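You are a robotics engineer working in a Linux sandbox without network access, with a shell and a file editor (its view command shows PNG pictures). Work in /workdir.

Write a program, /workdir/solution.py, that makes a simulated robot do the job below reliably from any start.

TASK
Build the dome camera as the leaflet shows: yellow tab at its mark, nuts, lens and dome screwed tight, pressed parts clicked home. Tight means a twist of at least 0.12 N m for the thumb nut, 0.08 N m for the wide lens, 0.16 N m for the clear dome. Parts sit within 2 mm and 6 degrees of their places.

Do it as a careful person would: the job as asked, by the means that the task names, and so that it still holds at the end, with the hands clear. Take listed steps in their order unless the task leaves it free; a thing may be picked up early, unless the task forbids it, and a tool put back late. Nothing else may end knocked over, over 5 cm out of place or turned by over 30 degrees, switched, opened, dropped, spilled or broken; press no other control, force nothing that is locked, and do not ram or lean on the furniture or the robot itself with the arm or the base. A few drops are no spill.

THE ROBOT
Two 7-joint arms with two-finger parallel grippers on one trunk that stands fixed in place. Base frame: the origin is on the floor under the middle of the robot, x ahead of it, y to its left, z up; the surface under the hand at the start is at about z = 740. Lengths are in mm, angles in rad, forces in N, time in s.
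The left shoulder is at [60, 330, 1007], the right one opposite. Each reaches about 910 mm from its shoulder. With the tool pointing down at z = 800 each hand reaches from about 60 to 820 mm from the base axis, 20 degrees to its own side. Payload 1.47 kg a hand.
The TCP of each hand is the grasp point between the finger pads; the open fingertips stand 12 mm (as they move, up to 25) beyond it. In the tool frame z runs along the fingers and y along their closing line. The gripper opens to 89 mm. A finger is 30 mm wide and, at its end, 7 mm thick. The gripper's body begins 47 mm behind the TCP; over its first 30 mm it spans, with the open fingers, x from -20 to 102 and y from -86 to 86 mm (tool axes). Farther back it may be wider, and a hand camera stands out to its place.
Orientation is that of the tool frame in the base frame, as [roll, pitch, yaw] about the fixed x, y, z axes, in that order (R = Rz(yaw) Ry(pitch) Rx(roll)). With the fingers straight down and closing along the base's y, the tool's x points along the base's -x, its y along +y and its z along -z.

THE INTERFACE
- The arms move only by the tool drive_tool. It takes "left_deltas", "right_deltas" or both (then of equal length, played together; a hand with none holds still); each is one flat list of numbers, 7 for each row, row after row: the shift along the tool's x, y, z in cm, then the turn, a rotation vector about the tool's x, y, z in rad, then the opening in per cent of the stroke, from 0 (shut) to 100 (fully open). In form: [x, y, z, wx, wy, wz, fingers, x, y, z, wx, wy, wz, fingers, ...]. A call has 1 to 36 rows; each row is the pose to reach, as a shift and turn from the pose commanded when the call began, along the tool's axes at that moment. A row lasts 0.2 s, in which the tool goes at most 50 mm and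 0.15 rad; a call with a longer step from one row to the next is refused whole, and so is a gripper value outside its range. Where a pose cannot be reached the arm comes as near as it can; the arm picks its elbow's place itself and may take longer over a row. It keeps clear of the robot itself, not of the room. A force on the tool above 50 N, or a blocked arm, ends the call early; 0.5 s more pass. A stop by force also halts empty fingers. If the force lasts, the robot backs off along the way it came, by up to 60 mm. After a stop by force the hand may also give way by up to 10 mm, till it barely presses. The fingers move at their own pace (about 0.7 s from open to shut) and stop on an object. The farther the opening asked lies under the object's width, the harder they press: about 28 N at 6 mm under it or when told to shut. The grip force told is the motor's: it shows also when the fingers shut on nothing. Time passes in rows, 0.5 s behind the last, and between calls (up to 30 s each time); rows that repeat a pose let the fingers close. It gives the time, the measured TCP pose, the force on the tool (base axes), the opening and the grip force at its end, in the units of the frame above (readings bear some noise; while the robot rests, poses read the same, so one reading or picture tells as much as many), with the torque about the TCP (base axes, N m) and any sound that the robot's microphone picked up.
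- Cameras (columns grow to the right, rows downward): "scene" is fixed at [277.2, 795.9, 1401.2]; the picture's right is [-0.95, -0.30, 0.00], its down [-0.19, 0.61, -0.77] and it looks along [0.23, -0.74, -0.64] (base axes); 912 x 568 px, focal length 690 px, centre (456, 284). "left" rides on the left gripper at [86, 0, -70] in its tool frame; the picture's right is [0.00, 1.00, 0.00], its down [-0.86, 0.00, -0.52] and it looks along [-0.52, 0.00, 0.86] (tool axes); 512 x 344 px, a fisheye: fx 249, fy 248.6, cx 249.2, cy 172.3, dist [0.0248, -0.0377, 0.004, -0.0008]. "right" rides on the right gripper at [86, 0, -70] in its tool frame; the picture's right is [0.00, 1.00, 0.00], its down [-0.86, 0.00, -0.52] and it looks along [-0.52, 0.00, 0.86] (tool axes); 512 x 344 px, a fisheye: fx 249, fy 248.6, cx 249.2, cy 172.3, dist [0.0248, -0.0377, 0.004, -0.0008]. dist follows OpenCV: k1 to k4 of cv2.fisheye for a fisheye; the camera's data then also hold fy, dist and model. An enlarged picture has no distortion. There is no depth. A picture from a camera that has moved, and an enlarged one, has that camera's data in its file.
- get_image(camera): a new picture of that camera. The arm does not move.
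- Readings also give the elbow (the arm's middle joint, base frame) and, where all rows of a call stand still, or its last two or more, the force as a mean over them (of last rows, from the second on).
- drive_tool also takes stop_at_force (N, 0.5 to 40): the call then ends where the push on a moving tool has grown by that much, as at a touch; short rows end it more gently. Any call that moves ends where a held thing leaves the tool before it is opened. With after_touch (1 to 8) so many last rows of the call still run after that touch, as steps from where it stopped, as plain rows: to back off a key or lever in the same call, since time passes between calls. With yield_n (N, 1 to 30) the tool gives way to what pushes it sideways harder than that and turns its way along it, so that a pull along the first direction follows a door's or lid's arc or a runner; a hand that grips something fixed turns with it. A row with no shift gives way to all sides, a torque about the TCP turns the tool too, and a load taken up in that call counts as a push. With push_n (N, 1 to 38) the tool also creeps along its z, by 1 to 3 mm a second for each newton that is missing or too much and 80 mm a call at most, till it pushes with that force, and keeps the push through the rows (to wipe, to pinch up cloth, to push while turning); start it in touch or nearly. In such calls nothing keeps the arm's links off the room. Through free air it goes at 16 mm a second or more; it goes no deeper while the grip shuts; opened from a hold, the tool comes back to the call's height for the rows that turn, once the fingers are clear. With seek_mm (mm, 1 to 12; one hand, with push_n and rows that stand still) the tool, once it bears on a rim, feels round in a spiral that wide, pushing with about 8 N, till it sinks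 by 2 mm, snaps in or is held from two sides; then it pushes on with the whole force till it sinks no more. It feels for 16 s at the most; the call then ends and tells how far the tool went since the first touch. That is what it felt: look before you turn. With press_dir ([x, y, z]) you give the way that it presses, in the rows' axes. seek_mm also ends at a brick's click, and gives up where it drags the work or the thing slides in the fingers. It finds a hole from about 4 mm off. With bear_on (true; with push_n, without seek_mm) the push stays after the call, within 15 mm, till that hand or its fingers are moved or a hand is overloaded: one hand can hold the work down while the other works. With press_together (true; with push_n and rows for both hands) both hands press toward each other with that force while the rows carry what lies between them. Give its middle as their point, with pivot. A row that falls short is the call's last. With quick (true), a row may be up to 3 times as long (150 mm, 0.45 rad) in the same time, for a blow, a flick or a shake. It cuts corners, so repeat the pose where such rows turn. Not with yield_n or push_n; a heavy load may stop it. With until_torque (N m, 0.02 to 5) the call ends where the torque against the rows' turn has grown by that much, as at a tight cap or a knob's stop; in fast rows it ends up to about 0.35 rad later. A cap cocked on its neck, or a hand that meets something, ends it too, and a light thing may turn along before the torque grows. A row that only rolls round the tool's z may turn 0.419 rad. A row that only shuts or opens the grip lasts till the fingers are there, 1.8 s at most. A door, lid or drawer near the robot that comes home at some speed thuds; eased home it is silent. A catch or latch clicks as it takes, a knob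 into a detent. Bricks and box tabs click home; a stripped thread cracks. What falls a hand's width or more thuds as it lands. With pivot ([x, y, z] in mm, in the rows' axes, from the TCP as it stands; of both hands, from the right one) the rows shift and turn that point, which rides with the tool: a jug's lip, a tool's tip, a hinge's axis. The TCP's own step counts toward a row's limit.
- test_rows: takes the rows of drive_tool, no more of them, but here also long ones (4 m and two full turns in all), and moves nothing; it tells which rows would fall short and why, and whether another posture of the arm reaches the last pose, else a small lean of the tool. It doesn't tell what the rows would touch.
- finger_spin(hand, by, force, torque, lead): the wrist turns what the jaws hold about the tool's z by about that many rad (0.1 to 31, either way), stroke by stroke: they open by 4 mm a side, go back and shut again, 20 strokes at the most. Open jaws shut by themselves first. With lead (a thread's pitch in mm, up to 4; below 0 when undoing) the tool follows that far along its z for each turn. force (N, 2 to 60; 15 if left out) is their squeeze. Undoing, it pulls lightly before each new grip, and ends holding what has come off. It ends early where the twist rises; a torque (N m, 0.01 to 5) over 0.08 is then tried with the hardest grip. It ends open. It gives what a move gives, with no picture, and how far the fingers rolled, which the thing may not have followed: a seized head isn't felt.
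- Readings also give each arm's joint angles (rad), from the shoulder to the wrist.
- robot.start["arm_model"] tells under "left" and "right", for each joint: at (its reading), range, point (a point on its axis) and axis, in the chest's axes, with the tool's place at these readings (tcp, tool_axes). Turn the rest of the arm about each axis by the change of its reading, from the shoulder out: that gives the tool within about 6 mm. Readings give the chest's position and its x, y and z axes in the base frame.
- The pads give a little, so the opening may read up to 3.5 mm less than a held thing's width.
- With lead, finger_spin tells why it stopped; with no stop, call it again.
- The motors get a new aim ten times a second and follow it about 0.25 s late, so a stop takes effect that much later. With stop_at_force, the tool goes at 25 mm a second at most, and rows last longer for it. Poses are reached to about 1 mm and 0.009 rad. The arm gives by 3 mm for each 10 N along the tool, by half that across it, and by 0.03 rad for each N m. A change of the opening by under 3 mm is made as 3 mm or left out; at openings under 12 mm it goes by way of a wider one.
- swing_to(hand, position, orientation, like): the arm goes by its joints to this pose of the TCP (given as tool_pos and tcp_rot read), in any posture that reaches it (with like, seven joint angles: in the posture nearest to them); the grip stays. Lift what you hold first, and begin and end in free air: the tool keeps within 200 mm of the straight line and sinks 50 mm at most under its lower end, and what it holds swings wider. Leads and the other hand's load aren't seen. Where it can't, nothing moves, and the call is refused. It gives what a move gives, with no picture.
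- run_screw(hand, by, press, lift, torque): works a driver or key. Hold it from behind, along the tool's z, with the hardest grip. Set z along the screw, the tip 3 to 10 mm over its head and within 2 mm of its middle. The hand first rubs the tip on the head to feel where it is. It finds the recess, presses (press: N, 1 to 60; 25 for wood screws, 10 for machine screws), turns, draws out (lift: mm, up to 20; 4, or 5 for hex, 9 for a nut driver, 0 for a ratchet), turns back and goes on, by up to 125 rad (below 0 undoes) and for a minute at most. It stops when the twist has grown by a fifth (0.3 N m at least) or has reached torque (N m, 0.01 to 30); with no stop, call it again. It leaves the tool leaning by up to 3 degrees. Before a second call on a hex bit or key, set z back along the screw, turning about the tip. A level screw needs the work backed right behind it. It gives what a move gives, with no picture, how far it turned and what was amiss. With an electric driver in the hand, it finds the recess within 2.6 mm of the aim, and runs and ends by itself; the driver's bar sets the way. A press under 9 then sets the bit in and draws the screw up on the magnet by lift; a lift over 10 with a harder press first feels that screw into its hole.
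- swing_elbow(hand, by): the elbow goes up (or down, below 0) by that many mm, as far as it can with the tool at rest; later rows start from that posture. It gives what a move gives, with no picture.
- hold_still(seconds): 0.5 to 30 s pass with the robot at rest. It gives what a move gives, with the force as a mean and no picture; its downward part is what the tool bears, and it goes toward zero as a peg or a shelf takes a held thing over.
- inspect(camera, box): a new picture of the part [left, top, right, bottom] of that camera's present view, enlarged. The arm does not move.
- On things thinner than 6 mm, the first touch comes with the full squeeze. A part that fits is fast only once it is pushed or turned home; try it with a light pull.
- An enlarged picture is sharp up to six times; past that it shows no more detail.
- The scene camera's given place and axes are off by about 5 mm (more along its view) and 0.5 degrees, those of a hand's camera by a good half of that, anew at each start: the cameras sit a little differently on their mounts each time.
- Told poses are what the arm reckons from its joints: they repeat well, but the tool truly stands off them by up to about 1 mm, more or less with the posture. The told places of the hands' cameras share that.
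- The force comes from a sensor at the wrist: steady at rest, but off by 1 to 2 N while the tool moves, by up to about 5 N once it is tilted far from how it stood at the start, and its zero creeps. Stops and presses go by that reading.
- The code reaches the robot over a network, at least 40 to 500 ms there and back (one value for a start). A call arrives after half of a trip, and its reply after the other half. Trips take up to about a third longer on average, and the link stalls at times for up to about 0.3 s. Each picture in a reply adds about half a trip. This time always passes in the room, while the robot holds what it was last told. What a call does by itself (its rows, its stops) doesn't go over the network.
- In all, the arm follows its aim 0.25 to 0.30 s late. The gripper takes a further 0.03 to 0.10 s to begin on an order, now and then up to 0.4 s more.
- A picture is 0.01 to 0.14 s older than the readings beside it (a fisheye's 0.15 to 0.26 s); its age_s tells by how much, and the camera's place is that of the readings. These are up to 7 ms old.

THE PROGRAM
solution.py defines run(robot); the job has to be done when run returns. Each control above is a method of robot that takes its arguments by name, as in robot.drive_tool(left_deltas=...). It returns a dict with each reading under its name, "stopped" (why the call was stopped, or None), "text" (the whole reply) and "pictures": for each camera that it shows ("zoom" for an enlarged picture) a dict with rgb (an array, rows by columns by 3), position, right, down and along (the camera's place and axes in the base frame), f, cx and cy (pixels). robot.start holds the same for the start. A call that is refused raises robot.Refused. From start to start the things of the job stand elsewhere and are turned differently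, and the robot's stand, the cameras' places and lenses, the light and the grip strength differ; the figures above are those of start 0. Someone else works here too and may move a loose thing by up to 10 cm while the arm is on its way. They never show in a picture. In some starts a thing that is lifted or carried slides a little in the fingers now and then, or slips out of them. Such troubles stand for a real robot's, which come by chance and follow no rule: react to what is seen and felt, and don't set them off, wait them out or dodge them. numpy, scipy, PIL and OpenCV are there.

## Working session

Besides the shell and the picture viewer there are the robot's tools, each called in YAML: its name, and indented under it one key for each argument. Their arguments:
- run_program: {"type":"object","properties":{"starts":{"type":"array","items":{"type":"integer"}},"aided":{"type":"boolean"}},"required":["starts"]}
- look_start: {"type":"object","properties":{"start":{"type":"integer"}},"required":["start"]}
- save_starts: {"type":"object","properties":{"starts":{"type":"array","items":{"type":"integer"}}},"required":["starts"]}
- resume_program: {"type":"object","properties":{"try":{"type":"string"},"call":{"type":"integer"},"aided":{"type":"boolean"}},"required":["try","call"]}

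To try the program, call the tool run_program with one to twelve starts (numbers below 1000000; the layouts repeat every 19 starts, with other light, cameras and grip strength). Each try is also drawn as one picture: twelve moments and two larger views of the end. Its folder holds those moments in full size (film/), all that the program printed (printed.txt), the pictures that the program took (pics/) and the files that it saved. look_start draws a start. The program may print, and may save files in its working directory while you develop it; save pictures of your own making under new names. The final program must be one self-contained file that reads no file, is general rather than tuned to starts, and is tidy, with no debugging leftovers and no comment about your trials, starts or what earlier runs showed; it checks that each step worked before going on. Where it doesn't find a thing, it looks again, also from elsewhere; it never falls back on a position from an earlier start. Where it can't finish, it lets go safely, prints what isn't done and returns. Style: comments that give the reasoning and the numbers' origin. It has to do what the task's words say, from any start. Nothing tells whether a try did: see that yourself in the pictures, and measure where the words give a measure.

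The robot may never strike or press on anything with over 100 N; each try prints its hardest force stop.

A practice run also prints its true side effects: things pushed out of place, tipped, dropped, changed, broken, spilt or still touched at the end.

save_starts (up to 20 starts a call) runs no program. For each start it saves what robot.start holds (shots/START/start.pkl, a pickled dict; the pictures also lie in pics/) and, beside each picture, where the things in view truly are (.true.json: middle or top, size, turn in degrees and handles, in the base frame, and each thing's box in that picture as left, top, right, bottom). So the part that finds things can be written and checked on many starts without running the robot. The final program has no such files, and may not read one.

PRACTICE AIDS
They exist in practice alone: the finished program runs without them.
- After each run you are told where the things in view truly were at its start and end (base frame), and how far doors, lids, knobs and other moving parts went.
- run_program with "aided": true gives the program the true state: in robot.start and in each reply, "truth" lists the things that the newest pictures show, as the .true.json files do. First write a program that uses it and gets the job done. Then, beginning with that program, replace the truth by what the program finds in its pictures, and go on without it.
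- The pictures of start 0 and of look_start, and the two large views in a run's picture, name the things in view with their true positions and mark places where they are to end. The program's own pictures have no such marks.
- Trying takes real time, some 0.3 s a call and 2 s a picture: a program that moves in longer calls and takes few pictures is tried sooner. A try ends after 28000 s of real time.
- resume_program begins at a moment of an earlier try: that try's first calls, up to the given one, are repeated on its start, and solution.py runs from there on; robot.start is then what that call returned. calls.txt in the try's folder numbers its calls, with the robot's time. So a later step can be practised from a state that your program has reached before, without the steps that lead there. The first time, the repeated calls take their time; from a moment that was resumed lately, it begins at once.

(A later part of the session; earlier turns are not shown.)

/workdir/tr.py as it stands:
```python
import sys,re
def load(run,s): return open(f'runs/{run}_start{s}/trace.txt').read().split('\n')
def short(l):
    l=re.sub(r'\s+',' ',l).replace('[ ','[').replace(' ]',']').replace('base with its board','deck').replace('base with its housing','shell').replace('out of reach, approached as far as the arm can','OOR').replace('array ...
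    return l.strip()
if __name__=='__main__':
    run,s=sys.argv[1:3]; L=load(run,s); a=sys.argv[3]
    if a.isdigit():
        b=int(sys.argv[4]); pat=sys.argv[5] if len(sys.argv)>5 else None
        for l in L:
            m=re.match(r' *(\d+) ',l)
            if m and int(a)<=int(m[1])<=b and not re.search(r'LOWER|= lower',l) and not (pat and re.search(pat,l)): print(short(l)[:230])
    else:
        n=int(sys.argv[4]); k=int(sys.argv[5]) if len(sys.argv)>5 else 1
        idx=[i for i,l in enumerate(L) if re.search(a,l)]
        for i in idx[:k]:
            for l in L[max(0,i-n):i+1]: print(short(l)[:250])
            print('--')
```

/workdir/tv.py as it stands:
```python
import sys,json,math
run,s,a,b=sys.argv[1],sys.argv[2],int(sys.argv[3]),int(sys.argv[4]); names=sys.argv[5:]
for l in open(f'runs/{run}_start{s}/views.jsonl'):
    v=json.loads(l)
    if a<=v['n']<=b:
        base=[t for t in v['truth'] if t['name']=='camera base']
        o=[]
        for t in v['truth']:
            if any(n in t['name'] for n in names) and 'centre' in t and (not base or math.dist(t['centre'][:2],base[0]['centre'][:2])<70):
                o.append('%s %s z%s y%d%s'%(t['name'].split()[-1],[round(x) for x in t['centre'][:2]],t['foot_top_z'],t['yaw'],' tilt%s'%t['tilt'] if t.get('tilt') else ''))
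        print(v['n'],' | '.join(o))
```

```bash
cd /workdir && python3 tr.py 036 45 1228 1250 | cut -c1-150; echo;  python3 tr.py 036 45 1311 1329 | cut -c1-150; python3 tv.py 036 45 1210 1335 base ring lens | uniq -f1; echo; python3 tr.py 036 43 890 912 | cut -c1-150; echo; python3 tr.py 036 42 898 924 | cut -c1-150
```

```text
1228 2038.2 . R 9 [525.6 25.7 823.3] y-2.74 l0.01 w0.44 s0.19 g36.0/0 [-1.1 0.3 -0.4]
1229 2042.0 . R 9 [526.1 25.7 823.2] y1.34 l0.01 w2.45 s0.00 g29.6/28 [1.5 -0.1 1.2] until=0.05
1230 2044.6 . R 9 [524.5 26.9 823.7] y-2.73 l0.01 w0.44 s0.19 g35.7/0 [-1.1 0.3 -0.5]
1231 2047.7 . R 9 [525.6 27.7 823.2] y1.35 l0.00 w2.45 s0.00 g29.6/28 [-2. 2.6 1.1] until=0.05
1232 2050.3 . R 9 [526. 25.3 823.1] y-2.74 l0.00 w0.43 s0.18 g36.5/0 [-1.1 0.2 -0.6]
1233 2054.1 . R 9 [525. 25.3 823.1] y1.34 l0.01 w2.47 s0.02 g29.9/27 [1.3 -0.3 0.5] until=0.05
1234 2056.6 . R 9 [525.1 27.6 823.6] y-2.74 l0.00 w0.43 s0.18 g35.7/0 [-1.1 0.1 -0.5]
1235 2060.0 . R 9 [524.9 26.1 823.3] y1.35 l0.01 w2.44 s-0.01 g29.9/28 [-3.7 0.8 0.4] until=0.05
1236 2062.6 . R 9 [527.1 25.4 823.6] y-2.74 l0.01 w0.44 s0.19 g36.0/0 [-0.9 0.2 -0.6]
1237 2066.0 . R 9 [523.7 24.5 823.4] y1.34 l0.01 w2.44 s-0.01 g29.9/28 [0.3 -1. -0.4] until=0.05
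1238 2068.5 . R 9 [525. 27.7 823.3] y-2.74 l0.00 w0.43 s0.18 g36.0/0 [-0.9 0.3 -0.6]
1239 2071.9 . R 9 [527. 25. 823.1] y1.35 l0.01 w2.44 s-0.00 g29.6/28 [-1.5 0.3 -0.2] until=0.05
1240 2074.5 . R 9 [525.3 27.1 823.6] y-2.74 l0.00 w0.45 s0.19 g35.7/0 [-1.3 0.1 -0.6]
1241 2076.0 . R 9 [525.5 27. 823.8] y-2.96 l0.01 w0.64 s0.17 g29.6/28 [-0.3 -0.2 0.1] until=0.05 STOP row 5: torque
1241 2076.0 TIGHTEN right wide lens@[0. 0. 53.5]
1242 2077.8 . R 5 [534.1 23.2 823.7] y2.79 l0.00 w1.10 s0.11 g36.5/0 [-1. 0.4 -0.6]
1242 2077.8 twist -0.020
1243 2078.7 . R 1 [534.1 23.4 823.9] y2.79 l0.00 w1.10 s0.11 g29.9/28 [-0.8 1. -0.4]
1243 2078.7 HOLD_DOWN left -0.697 wide lens@[0. 0. 53.5]
1244 2084.9 . L 28 [379.7 380.7 979.1] y0.87 l0.79 w-2.06 s0.36 g0.0/23 [0.5 -0.2 0.9]
1245 2087.9 . L 12 [450.3 89.2 858.4] y0.87 l0.79 w-1.30 s0.41 g0.0/22 [0.5 -0.1 1.]
1246 2089.5 . L 5 [489.7 55.7 813.] y0.87 l0.79 w-1.17 s0.53 g0.0/22 [0.6 -0.2 1.]
1247 2090.7 . L 3 [494.2 52.7 807.6] y0.87 l0.79 w-1.16 s0.55 g0.0/22 [0.5 -0.2 1.] stop_=6
1248 2093.3 . L 10 [493.8 52.8 796.8] y0.88 l0.79 w-1.16 s0.54 g0.0/22 [0.7 -0.2 0.9] stop_=4
1248 2093.3 TROUBLE hold_down the holding hand finds no hold
1248 2093.3 WITHDRAW
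1249 2094.0 . L 1 [493.8 52.8 796.9] y0.88 l0.79 w-1.16 s0.54 g0.0/22 [0.6 -0.3 1.]
1250 2095.6 . L 5 [469.2 73.6 828.9] y0.88 l0.80 w-1.21 s0.49 g0.0/22 [0.4 -0.3 0.8]

1311 2207.0 . L 9 [527.2 25.2 823.5] y-1.27 l0.00 w2.09 s-0.35 g29.3/28 [-0.9 -1.3 0.1] until=0.05 STOP row 4: torque
1311 2207.0 TIGHTEN left wide lens@[0. 0. 53.5]
1312 2208.8 . L 5 [531.3 33.9 824.1] y-2.03 l0.00 w1.39 s-0.29 g35.7/0 [0.7 -0.8 0.1]
1312 2208.8 twist -0.009
1313 2209.8 . L 1 [531.3 33.9 824.1] y-2.03 l0.00 w1.39 s-0.29 g29.6/28 [0.8 -0.9 0.2]
1313 2209.8 HOLD_DOWN right 0.772 wide lens@[0. 0. 53.5]
1314 2213.7 . R 14 [379.9 -380.7 980.3] y-0.80 l0.79 w-2.85 s-0.35 g0.0/22 [-1.8 0.6 0.1]
1315 2216.9 . R 13 [455.5 -42.5 858.4] y-0.80 l0.79 w-2.34 s-0.62 g0.0/22 [-2. 1. 0.1]
1316 2218.5 . R 5 [493.8 -6.4 812.7] y-0.80 l0.79 w-2.46 s-0.75 g0.0/22 [-1.8 0.6 0.1]
1317 2219.6 . R 3 [498.5 -4.1 807.6] y-0.80 l0.79 w-2.47 s-0.76 g0.0/22 [-1.9 1.2 0.] stop_=6
1318 2221.9 . R 10 [496.9 -3.3 801.4] y-0.80 l0.79 w-2.47 s-0.77 g0.0/22 [-1.8 0.5 0.4] stop_=4 STOP row 8: force
1319 2223.7 . R 6 [498.4 -1.6 792.3] y-0.79 l0.79 w-2.48 s-0.77 g0.0/23 [-7.4 -4.8 15.9] push_=18 bear_=True
1320 2226.0 . L 5 [533.8 31.7 824.2] y-2.38 l0.00 w1.07 s-0.25 g29.9/29 [0.1 -2.1 0.]
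1320 2226.0 twist 0.035
1321 2227.6 . L 5 [536.4 31.4 824.3] y-2.60 l0.00 w0.87 s-0.23 g29.6/28 [3.4 -0.9 -0.1]
1321 2227.6 twist 0.162
1322 2228.6 . L 1 [535. 31.1 824.6] y-2.60 l0.00 w0.87 s-0.23 g38.3/0 [0.7 -1. 0.]
1323 2230.7 . R 8 [459.1 -41.2 840.5] y-0.80 l0.79 w-2.35 s-0.63 g0.0/22 [-1.9 0.7 0.2]
1323 2230.7 = tighten 0.171
1324 2231.5 . L 1 [535.2 31.1 824.3] y-2.60 l0.00 w0.87 s-0.23 g38.3/0 [0.6 -1. 0.]
1325 2233.4 . L 3 [535.4 29.7 842.5] y-2.60 l0.00 w0.89 s-0.22 g38.3/0 [0.6 -0.7 -0.1]
1325 2233.4 STANDING_PROUD left wide lens@[0. 0. 53.5]
1326 2238.7 . R 22 [379.1 -380.1 979.6] y-2.52 l0.00 w-2.99 s-2.21 g0.0/23 [-1.1 0.2 0.]
1327 2240.3 . L 5 [496.7 8.4 843.3] y-2.60 l0.00 w0.98 s-0.20 g38.3/0 [0.9 -0.6 0.2]
1328 2240.3 FIT deck view 1328 [528.6 26.79 739.82] yaw 76.0 lean 0.000 sup 0.61 n 224 moved [1.5 1.22 -0.02] 4.3 true-fit [-0.6 0.21 0.18] yaw -0.0
1329 2240.3 FIT wide lens view 1329 [528.17 26.58 793.22] yaw 76.0 lean 0.001 sup 0.81 n 170 moved [1.07 1.01 -0.12] 4.3 true-fit [-0.17 0.42 0.78] ya
1329 2240.3 = standing_proud -0.096
1329 2240.3 DO light seal@[0 0 53] 4
1329 2240.3 PICK Plan(63.3 right light seal[474. -308. 748.] y3.14 held[-19.25 -17. 28.59] lean0.79 -> ([528.6 , 26.79, 800.32]), -2.6))
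1218 base [526, 26] z[740.0, 765.0] y61 | ring [526, 25] z[785.0, 800.0] y-162 | lens [526, 25] z[795.0, 808.0] y-125
1257 base [527, 26] z[740.0, 765.0] y71 | ring [527, 25] z[785.0, 800.0] y-153 | lens [527, 25] z[794.0, 807.0] y-65
1328 base [528, 27] z[740.0, 765.0] y76 | ring [528, 27] z[785.0, 800.0] y-162 | lens [528, 27] z[794.0, 807.0] y-73

890 1806.7 . R 9 [441.1 -79.5 822.9] y-2.81 l0.01 w0.81 s0.55 g35.6/0 [0.3 -0.1 -0.4]
891 1810.3 . R 9 [439.5 -80.5 822.9] y1.28 l0.01 w2.73 s0.28 g29.2/28 [-0.4 -0.4 2.4] until=0.05
892 1813.1 . R 9 [440.2 -80.1 823.4] y-2.81 l0.00 w0.80 s0.55 g35.6/0 [0.1 0.1 -0.4]
893 1816.7 . R 9 [440. -80. 823.2] y1.28 l0.00 w2.71 s0.26 g30.0/28 [2.5 -0.9 1.8] until=0.05
894 1819.5 . R 9 [439.5 -78.9 823.6] y-2.81 l0.00 w0.80 s0.55 g36.0/0 [0.4 -0.2 -0.5]
895 1821.5 . R 9 [440.2 -79.6 823.4] y2.95 l0.00 w1.26 s0.48 g30.0/28 [0.3 -2.2 1.4] until=0.05 STOP row 5: torque
895 1821.5 TIGHTEN right wide lens@[0. 0. 53.5]
896 1823.3 . R 4 [447.9 -82.3 823.5] y2.72 l0.00 w1.44 s0.45 g36.0/0 [0. -0.2 -0.4]
896 1823.3 twist -0.012
897 1824.5 . R 1 [447.8 -82.3 823.5] y2.73 l0.00 w1.44 s0.45 g30.0/28 [0.2 -0.3 -0.3]
897 1824.5 HOLD_DOWN left -0.768 wide lens@[0. 0. 53.5]
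898 1828.5 . L 13 [379.9 378.9 979.6] y0.80 l0.79 w-2.81 s-0.32 g0.0/22 [0.1 0.1 0.1]
899 1832.1 . L 14 [367.7 -12.4 860.3] y0.80 l0.79 w-1.42 s0.09 g0.0/22 [0. -0.1 0.3]
900 1833.9 . L 5 [370.1 -11.1 858.9] y0.80 l0.79 w-1.39 s0.11 g0.0/22 [0. -0.2 0.4]
901 1835.7 . L 5 [406.9 -47. 812.7] y0.80 l0.79 w-1.08 s0.43 g0.0/22 [-0.5 0.1 0.7]
902 1837.1 . L 3 [410.1 -51.6 807.4] y0.81 l0.80 w-1.07 s0.43 g0.0/22 [-0.1 -0.2 0.4] stop_=6
903 1839.5 . L 10 [410.8 -50.8 802.5] y0.80 l0.79 w-1.07 s0.45 g0.0/22 [-0.1 0.3 0.7] stop_=4 STOP row 8: force
904 1841.5 . L 6 [411.3 -51.2 801.7] y0.80 l0.81 w-1.07 s0.44 g0.0/22 [-5.8 6.1 16.1] push_=18 bear_=True
905 1843.3 . R 5 [446. -84.5 823.6] y2.38 l0.00 w1.73 s0.41 g30.0/28 [-0.3 1.3 -0.3]
905 1843.3 twist 0.116
906 1844.5 . R 1 [446.4 -85. 823.8] y2.37 l0.00 w1.74 s0.40 g38.0/0 [0.4 -0.2 -0.5]
907 1846.9 . L 8 [370.8 -12.4 849.5] y0.80 l0.79 w-1.32 s0.18 g0.0/22 [-0.3 -0.1 0.3]
907 1846.9 = tighten 0.128
908 1847.9 . R 1 [446.6 -85.1 823.5] y2.37 l0.00 w1.74 s0.41 g38.0/0 [0.4 0. -0.4]
909 1849.3 . R 3 [446.5 -84.9 842.3] y2.37 l0.00 w1.70 s0.37 g38.0/0 [0.2 -0.3 -0.6]
909 1849.3 STANDING_PROUD right wide lens@[0. 0. 53.5]
910 1854.4 . L 21 [379.1 379.7 979.9] y2.32 l0.00 w-3.06 s-2.08 g0.0/23 [0.1 -0.5 -0.4]
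911 1855.9 . ELBOW right 0.37 -> 0.16 [-0.2 -0.1 0.5] right hand OOR: row 1
912 1857.7 . R 5 [415.7 -55.3 842.5] y2.37 l0.00 w1.61 s0.18 g38.0/0 [0.2 0. -0.4]

898 1932.0 . R 9 [583.1 -63.4 823.4] y1.16 l0.01 w2.37 s-0.08 g30.1/28 [-0.5 2. 0.4] until=0.05
899 1935.0 . R 9 [584.3 -63.9 824.1] y-2.92 l0.00 w0.36 s0.11 g35.8/0 [0.3 0.4 -0.1]
900 1938.8 . R 9 [583.2 -64.8 824.1] y1.17 l0.00 w2.38 s-0.06 g30.1/29 [1.2 -0.5 1.8] until=0.05
901 1941.8 . R 9 [582.7 -62.8 823.] y-2.92 l0.01 w0.36 s0.10 g35.8/0 [0.1 0.6 0.]
902 1945.2 . R 9 [583.5 -62.5 823.1] y1.67 l0.01 w1.92 s-0.03 g29.4/28 [0.4 -0.1 0.1] until=0.05 STOP row 8: torque
902 1945.2 TIGHTEN right wide lens@[0. 0. 53.5]
903 1947.6 . R 6 [591.4 -67.8 823.6] y2.61 l0.00 w1.03 s0.04 g35.5/0 [0.2 0.8 0.1]
903 1947.6 twist 0.017
904 1948.9 . R 1 [591.4 -67.9 823.7] y2.61 l0.00 w1.03 s0.04 g30.1/28 [0.3 0.9 0.4]
904 1948.9 HOLD_DOWN left -0.879 wide lens@[0. 0. 53.5]
905 1953.5 . L 18 [380.7 380.3 979.7] y0.69 l0.79 w-2.81 s-0.20 g0.0/22 [0.2 -1.4 0.7]
906 1957.2 . L 14 [521.4 12.8 858.] y0.69 l0.79 w-2.51 s-0.66 g0.0/22 [0.4 -1.5 0.4]
907 1959.2 . L 5 [553.6 -27.1 812.7] y0.69 l0.79 w-2.62 s-0.80 g0.0/21 [0.3 -1.4 0.5]
908 1960.7 . L 3 [558.1 -31.8 808.1] y0.70 l0.79 w-2.63 s-0.81 g0.0/22 [0.1 -1.3 0.6] stop_=6
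909 1963.2 . L 10 [557.4 -31.8 802.4] y0.69 l0.79 w-2.63 s-0.81 g0.0/21 [0.3 -1.3 1.5] stop_=4 STOP row 8: force
910 1965.4 . L 6 [557.7 -32.2 801.6] y0.68 l0.80 w-2.63 s-0.80 g0.0/22 [-7.4 5.5 16.7] push_=18 bear_=True
911 1967.3 . R 5 [589.6 -70.7 823.5] y2.26 l0.00 w1.35 s0.01 g30.1/27 [2.7 -0.3 0.]
911 1967.3 twist 0.128
912 1969.3 . R 5 [589.3 -71.1 823.5] y2.20 l0.00 w1.41 s0.01 g30.1/28 [2. -1.3 0.]
912 1969.3 twist 0.138
913 1971.2 . R 5 [588.9 -71.1 823.4] y2.14 l0.00 w1.46 s0.00 g30.1/28 [1.8 -0.4 0.1]
913 1971.2 twist 0.131
914 1973.1 . R 5 [588.4 -71.3 823.4] y2.08 l0.00 w1.51 s-0.00 g30.1/28 [1.9 -0.3 0.]
914 1973.1 twist 0.163
915 1974.4 . R 1 [587.9 -71.3 823.9] y2.08 l0.00 w1.51 s-0.00 g38.1/0 [0.4 0.5 -0.2]
916 1976.9 . L 8 [521.6 9.9 847.2] y0.69 l0.79 w-2.55 s-0.70 g0.0/21 [0.3 -1.4 0.8]
916 1976.9 = tighten 0.146
917 1978.0 . R 1 [588.3 -71.5 823.6] y2.08 l0.00 w1.51 s-0.00 g38.1/0 [0.3 0.5 -0.2]
918 1979.6 . R 3 [587.8 -71.6 842.9] y2.08 l0.00 w1.51 s-0.00 g38.1/0 [0. 0.5 -0.1]
918 1979.6 STANDING_PROUD right wide lens@[0. 0. 53.5]
919 1981.9 . L 23 [494.1 83.2 873.] y1.04 l0.64 w-2.35 s-0.77 g0.0/21 [0.4 -1.3 0.7] left hand OOR: row 5 (row 5: joint 1 at its end (1 is at the shou
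920 1983.2 . L 19 [492.9 85.6 873.5] y1.05 l0.64 w-2.34 s-0.77 g0.0/21 [0.6 -1.5 0.8] left hand OOR: row 2 (row 2: joint 1 at its end (1 is at the sho
921 1984.6 . L 19 [491.8 88.8 874.4] y1.06 l0.64 w-2.34 s-0.77 g0.0/21 [0.3 -1.4 0.7] left hand OOR: row 2 (row 2: joint 1 at its end (1 is at the sho
922 1986.0 . L 19 [490. 93. 875.9] y1.08 l0.64 w-2.33 s-0.77 g0.0/22 [0.4 -1.3 0.8] left hand OOR: row 2 (row 2: joint 1 at its end (1 is at the shoul
923 1987.3 . L 19 [488.8 97.5 877.4] y1.09 l0.64 w-2.31 s-0.76 g0.0/22 [0.4 -1.4 0.6] left hand OOR: row 2 (row 2: joint 1 at its end (1 is at the sho
924 1992.3 . L 19 [378.6 380. 978.8] y2.47 l0.01 w-1.15 s-0.33 g0.0/22 [0.1 -0.8 1.2]
```

```bash
cd /workdir; ls; wc -l src/*; cat mk.sh; cat xcfg.py
```

```text
__pycache__
ba.py
dev.py
e1.py
e10.py
e11.py
e12.py
e13.py
e14.py
e15.py
e16.py
e2.py
e3.py
e4.py
e5.py
e6.py
e7.py
e8.py
e9.py
lib.py
mk.sh
mock.py
mont.py
pics
pr.py
res.sh
runs
shots
solution.py
src
start0
sv.py
t1.py
t10.py
t11.py
t12.py
t13.py
t14.py
t15.py
t16.py
t17.py
t18.py
t19.py
t2.py
t20.py
t21.py
t22.py
t23.py
t24.py
t25.py
t26.py
t27.py
t3.py
t4.py
t5.py
t6.py
t7.py
t8.py
t9.py
tmp
tools.py
tr.py
tv.py
tw.py
xcfg.py
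xdev.py
xexp.py
xlog.py
   12 src/a_head.py
  345 src/b_geom.py
  152 src/c_shapes.py
  290 src/d_hand.py
  187 src/e_find.py
  190 src/f_bench.py
  487 src/g_job.py
 1663 total
#!/bin/sh
cd /workdir
cat src/[a-y]*.py "$@" > /workdir/solution.py
python3 -m py_compile solution.py
def _build(self):
    lost=True; undone=[]
    for step in STEPS:
        clicks=self.link.clicks
        for k in range(3):
            if _S['clock']>2500: return undone+STEPS[STEPS.index(step):]
            try:
                if lost: self.survey()
                lost=False
                self.do(step,clicks); break
            except Trouble as trouble:
                print(f"{step.kind.name}: {trouble}"); self.withdraw()
                if 'tight' in str(trouble): undone.append(step); break
                lost=True
        else:
            undone.append(step)
            if step.kind in (SLEEVE,BOARD,MODULE,IR_RING,HOUSING) and step not in self.bench.fitted: return undone+STEPS[STEPS.index(step)+1:]
    return undone
Builder.build=_build
```

```bash
cd /workdir; cat src/a_head* src/b_geom*
```

```text
"""Builds the dome camera in the twelve steps of its leaflet."""
import contextlib
import copy
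import math
import re
from collections import namedtuple

import cv2
import numpy as np
from scipy.optimize import least_squares
from scipy.spatial.transform import Rotation

# ----------------------------------------------------------------------------------------------
# Frames and pictures
# ----------------------------------------------------------------------------------------------
UP = np.array([0.0, 0.0, 1.0])


def unit(v):
    return v / np.maximum(np.linalg.norm(v, axis=-1, keepdims=True), 1e-12)


def wrap(angle):
    return (angle + math.pi) % math.tau - math.pi


def heading(v):
    return math.atan2(v[1], v[0])


def level(angle):
    return np.array([math.cos(angle), math.sin(angle), 0.0])


def apart(a, b):
    """Distance seen from above."""
    return math.hypot(a[0] - b[0], a[1] - b[1])


def turn(rotvec):
    return cv2.Rodrigues(np.asarray(rotvec, float))[0]


def turn_of(matrix):
    return Rotation.from_matrix(matrix).as_rotvec()


class Pose:
    """A place and a set of axes; `a * b` is b given in a's frame."""

    def __init__(self, at=(0, 0, 0), axes=None):
        self.at = np.array(at, float)
        self.axes = np.eye(3) if axes is None else axes

    @classmethod
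    def upright(cls, at, yaw=0.0):
        return cls(at, turn(yaw * UP))

    def __mul__(self, other):
        return Pose(self.outer(other.at), self.axes @ other.axes)

    def inverse(self):
        return Pose(-self.at @ self.axes, self.axes.T)

    def outer(self, points):
        return np.asarray(points, float) @ self.axes.T + self.at

    def inner(self, points):
        return (np.asarray(points, float) - self.at) @ self.axes

    def shifted(self, by):
        return Pose(self.at + by, self.axes)

    def at_height(self, z):
        return Pose((*self.at[:2], z), self.axes)

    def swung(self, point, angle):
        """This pose turned about the upright line through a point."""
        spin = turn(angle * UP)
        return Pose(point + spin @ (self.at - point), spin @ self.axes)

    @property
    def yaw(self):
        return heading(self.axes[:, 0])

    @property
    def lean(self):
        return math.acos(min(1.0, abs(self.axes[2, 2])))


class View:
    """An enlarged (undistorted) picture with the pose of its camera."""

    def __init__(self, picture, camera, blinds=()):
        self.rgb = picture["rgb"]
        self.f = picture["f"]
        self.centre = np.array([picture["cx"], picture["cy"]])
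        self.camera = camera
        self.blinds = list(blinds)
        self._smooth = {}

    @property
    def eye(self):
        return self.camera.at

    def project(self, points):
        q = self.camera.inner(points)
        return self.centre + self.f * q[..., :2] / np.maximum(q[..., 2:], 1.0)

    def on_level(self, pixels, z):
        q = (np.asarray(pixels, float) - self.centre) / self.f
        ray = np.concatenate([q, np.ones_like(q[..., :1])], -1) @ self.camera.axes.T
        return self.eye + ray * (z - self.eye[2]) / ray[..., 2:]

    def px_per_mm(self, point):
        return self.f / self.camera.inner(point)[2]

    def holds(self, pixels, margin=3):
        limit = np.array(self.rgb.shape[1::-1]) - 1 - margin
        return ((pixels >= margin) & (pixels <= limit)).all(-1)

    def colours(self, pixels, blur=1.0):
        """The smoothed picture at an array of pixel places (rows x columns x 2)."""
        if blur not in self._smooth:
            self._smooth[blur] = cv2.GaussianBlur(self.rgb.astype(np.float32), (0, 0), blur)
        return cv2.remap(self._smooth[blur], pixels.astype(np.float32), None, cv2.INTER_LINEAR,
                         borderMode=cv2.BORDER_REPLICATE)

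    def behind(self, blinds):
        """The same picture, with more things known to stand in the way."""
        view = copy.copy(self)
        view.blinds, view._smooth = [*self.blinds, *blinds], {}
        return view

    def sees(self, points, blinds=()):
        clear = self.holds(self.project(points))
        for blind in [*self.blinds, *blinds]:
            clear &= ~blind.hides(self.eye, points)
        return clear


def _span(start, step, low, high):
    """The stretch of t over which start + t * step lies between low and high."""
    step = np.where(np.abs(step) < 1e-9, 1e-9, step)
    a, b = (low - start) / step, (high - start) / step
    return np.minimum(a, b), np.maximum(a, b)


def _outside(excess):
    return np.linalg.norm(np.maximum(excess, 0), axis=-1) + np.minimum(excess.max(-1), 0)


class Box(namedtuple("Box", "pose low high")):
    def hides(self, eye, points):
        start = self.pose.inner(eye)
        enter, leave = _span(start, self.pose.inner(points) - start, np.array(self.low), np.array(self.high))
        return np.maximum(enter.max(-1), 0) < np.minimum(leave.min(-1), 0.995)

    def distance(self, points):
        """How far points are from the box; below zero inside it."""
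        q = self.pose.inner(points)
        return _outside(np.maximum(self.low - q, q - self.high))


class Drum(namedtuple("Drum", "pose radius low high")):
    def hides(self, eye, points):
        start = self.pose.inner(eye)
        step = self.pose.inner(points) - start
        enter, leave = _span(start[2], step[..., 2], self.low, self.high)
        a = np.maximum((step[..., :2] ** 2).sum(-1), 1e-9)
        b = step[..., :2] @ start[:2]
        root = np.sqrt(np.maximum(b * b - a * (start[:2] @ start[:2] - self.radius ** 2), 0))
        enter, leave = np.maximum(enter, (-b - root) / a), np.minimum(leave, (-b + root) / a)
        return np.maximum(enter, 0) < np.minimum(leave, 0.995)

    def distance(self, points):
        q = self.pose.inner(points)
        return _outside(np.stack([np.hypot(q[..., 0], q[..., 1]) - self.radius,
                                  np.maximum(self.low - q[..., 2], q[..., 2] - self.high)], -1))


# ----------------------------------------------------------------------------------------------
# Fitting the outline of a known shape to a picture
# ----------------------------------------------------------------------------------------------
# Each kind of edge gives points on it, its direction there and the side that counts as outside,
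# all in the shape's own frame. `sign` is +1 where that side is the brighter one, -1 where it is
# the darker one and 0 where this depends on what lies behind.
class Rim(namedtuple("Rim", "radius z arc sign at", defaults=((-180, 180), 0, (0, 0)))):
    """A level circle; its arc counts in degrees from the side that faces the camera."""

    def points(self, eye):
        first, last = np.radians(self.arc)
        count = int(np.clip(8 * (last - first) * self.radius ** 0.3, 8, 70))
        angle = heading(eye[:2] - self.at) + first + (last - first) * (np.arange(count) + 0.5) / count
        out = np.stack([np.cos(angle), np.sin(angle), 0 * angle], 1)
        return out * self.radius + (*self.at, self.z), np.cross(UP, out), out


class Flanks(namedtuple("Flanks", "radius low high sign at", defaults=(0, (0, 0)))):
    """The two straight edges that an upright cylinder shows."""

    def points(self, eye):
        to_eye = eye[:2] - self.at
        half = math.acos(min(1.0, self.radius / np.linalg.norm(to_eye)))
        count = 10 if half > 1.0 else 0
        out = np.repeat([level(heading(to_eye) + half), level(heading(to_eye) - half)], count, 0)
        z = np.tile(np.linspace(self.low, self.high, count), 2)
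        return out * self.radius + (*self.at, 0) + np.outer(z, UP), np.tile(UP, (2 * count, 1)), out


class Line(namedtuple("Line", "start end out sign", defaults=(0,))):
    def points(self, eye):
        along = np.subtract(self.end, self.start)
        count = 12
        return (np.linspace(self.start, self.end, count), np.tile(unit(along), (count, 1)),
                np.tile(np.array(self.out, float), (count, 1)))


def polygon(corners, z, sign=0, trim=0.15):
    """The sides of a level polygon, without their rounded ends."""
    corners = np.array([(x, y, z) for x, y in corners], float)
    lines = []
    for a, b in zip(corners, np.roll(corners, -1, 0)):
        out = unit(np.cross(b - a, UP))
        out *= np.sign(out @ (a - corners.mean(0)))
        lines.append(Line(a + trim * (b - a), b - trim * (b - a), out, sign))
    return lines


Shape = namedtuple("Shape", "edges bulk", defaults=((),))  # bulk: (x, y, radius, low, high) drums
Marks = namedtuple("Marks", "points pixels normals signs groups")
Fit = namedtuple("Fit", "pose support count")


def bulk_of(shape, pose, margin=0.0):
    return [Drum(pose * Pose((x, y, 0)), radius + margin, low - margin, high + margin)
            for x, y, radius, low, high in shape.bulk]


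def outline(view, shape, pose):
    """The points of a shape's edges that this picture can show."""
    eye = pose.inner(view.eye)
    pieces = [edge.points(eye) for edge in shape.edges]
    points, along, out = (np.concatenate(p) for p in zip(*pieces))
    groups = np.repeat(np.arange(len(pieces)), [len(p[0]) for p in pieces])
    keep = view.sees(pose.outer(points), bulk_of(shape, pose, -0.4))
    points, along, out, groups = points[keep], along[keep], out[keep], groups[keep]
    pixels = view.project(pose.outer(points))
    normals = unit(view.project(pose.outer(points + 0.1 * along)) - pixels)[:, ::-1] * (1, -1)
    normals *= np.sign(((view.project(pose.outer(points + 0.1 * out)) - pixels) * normals).sum(1))[:, None]
    return Marks(points, pixels, normals, np.array([e.sign for e in shape.edges])[groups], groups)


def contrast(step, signs):
    """How strong a colour step is, given which way its brightness has to go."""
    size = np.linalg.norm(step, axis=-1)
    return np.where(signs * step.sum(-1) < 0, 0.0, size)


def edge_score(view, marks, shifts, blur):
    """How well the outline lies on edges for each of some shifts in the picture (0 to 1)."""
    if not len(marks.points):
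        return np.zeros(len(shifts))
    places = marks.pixels[:, None] + shifts[None]
    across = blur * marks.normals[:, None]
    step = view.colours(places + across, blur) - view.colours(places - across, blur)
    aside = across[..., ::-1] * (1, -1)
    slant = np.linalg.norm(view.colours(places + aside, blur) - view.colours(places - aside, blur), axis=-1)
    size = np.maximum(contrast(step, marks.signs[:, None]) - slant, 0)
    return (size / (size + 10)).mean(0)


def slide_onto(view, shape, pose, reach):
    """Shifts a shape, at its height and by up to `reach` mm, to where its outline fits best."""
    for _ in range(2):
        marks = outline(view, shape, pose)
        if len(marks.points) < 12:
            return pose
        middle = pose.outer(marks.points.mean(0))
        span = reach * view.px_per_mm(middle)
        pace = max(1.0, round(span / 10) / 2)
        grid = np.arange(-math.ceil(span / pace), math.ceil(span / pace) + 1) * pace
        shifts = np.stack(np.meshgrid(grid, grid), -1).reshape(-1, 2)
        shifts = shifts[np.linalg.norm(shifts, axis=1) <= span + pace]
        best = shifts[np.argmax(edge_score(view, marks, shifts, max(1.0, 0.6 * pace)))]
        pose = pose.shifted(view.on_level(view.project(middle) + best, middle[2]) - middle)
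        reach = max(0.8, 0.25 * reach)
    return pose


def best_of(view, shape, poses):
    """Of poses about half a millimetre apart, that at which a shape's outline fits best."""
    blur = max(1.0, round(0.6 * view.px_per_mm(poses[0].at)) / 2)
    return max(poses, key=lambda p: edge_score(view, outline(view, shape, p), np.zeros((1, 2)), blur)[0])


def turn_onto(view, shape, pose, reach):
    """Turns an upright shape, by up to `reach` rad, to where its outline fits best."""
    return best_of(view, shape, [pose.swung(pose.at, angle) for angle in np.arange(-reach, reach + 0.01, 0.02)])


def trace(view, marks, window):
    """For each point, how far off (px, along its normal) the edge lies, and how strong it is."""
    offsets = np.arange(-math.ceil(2 * window) - 2, math.ceil(2 * window) + 3) / 2
    colours = view.colours(marks.pixels[:, None] + offsets[None, :, None] * marks.normals[:, None])
    size = contrast(colours[:, 2:] - colours[:, :-2], marks.signs[:, None])
    a, b, c = size[:, :-2], size[:, 1:-1], size[:, 2:]
    offsets = offsets[2:-2]
    # Of several edges in the window, a near one wins over a somewhat stronger far one.
    merit = np.where((b >= a) & (b >= c), b, 0) * np.exp(-0.7 * (offsets / window) ** 2)
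    row, best = np.arange(len(b)), merit.argmax(1)
    a, b, c = a[row, best], b[row, best], c[row, best]
    fine = 0.25 * (a - c) / np.minimum(a - 2 * b + c, -1e-6)
    return offsets[best] + np.clip(fine, -0.25, 0.25), np.where(merit[row, best] > 0, b, 0)


def settle(sights, pose, slack, windows=(1.0, 0.6, 0.4, 0.4), prior=None):
    """Least-squares fit of one pose to the edges near the outlines of some (view, shape) pairs.

    `slack` says how far the pose may plausibly lie from `prior` (by default the pose given): mm
    along and rad about the frame's axes. The support is the share of the outline found on an edge.
    """
    prior = prior or pose
    slack = np.array(slack, float)

    def moved(x):
        return Pose(prior.at + x[:3] * slack[:3], turn(x[3:] * slack[3:]) @ prior.axes)

    def misses(x):
        pose = moved(x)
        return np.concatenate([((view.project(pose.outer(marks.points)) - found) * marks.normals).sum(1) / scale
                               for view, marks, found, scale in traced])

    x = np.r_[pose.at - prior.at, turn_of(pose.axes @ prior.axes.T)] / slack
    for window in windows:
        traced, size, pixel = [], [], []
        for view, shape in sights:
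            marks = outline(view, shape, moved(x))
            if len(marks.points):
                scale = view.px_per_mm(moved(x).outer(marks.points.mean(0)))
                offset, strength = trace(view, marks, max(window * scale, 1.5))
                traced.append((view, marks, marks.pixels + offset[:, None] * marks.normals, scale))
                size += list(strength)
                pixel += [1 / scale] * len(strength)
        if len(size) < 12:
            return Fit(moved(x), 0.0, 0)
        size, pixel = np.array(size), np.array(pixel)
        # Neighbouring points share their errors, so each counts as good to 0.25 mm only.
        weight = np.where(size > 1.5, size / (size + 4), 0) / 0.25
        spread = np.maximum(0.25 * window, 0.5 * pixel)
        for _ in range(4):
            miss = misses(x)
            slope = np.stack([misses(x + 1e-3 * e) - miss for e in np.eye(6)], 1) / 1e-3
            trust = weight ** 2 / (1 + (miss / spread) ** 2)
            x = x - np.linalg.solve(slope.T @ (slope * trust[:, None]) + np.eye(6), slope.T @ (trust * miss) + x)
    on_edge = (size > 1.5) & (np.abs(misses(x)) < np.maximum(0.2, pixel))
    return Fit(moved(x), float(on_edge.mean()), len(on_edge))
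```

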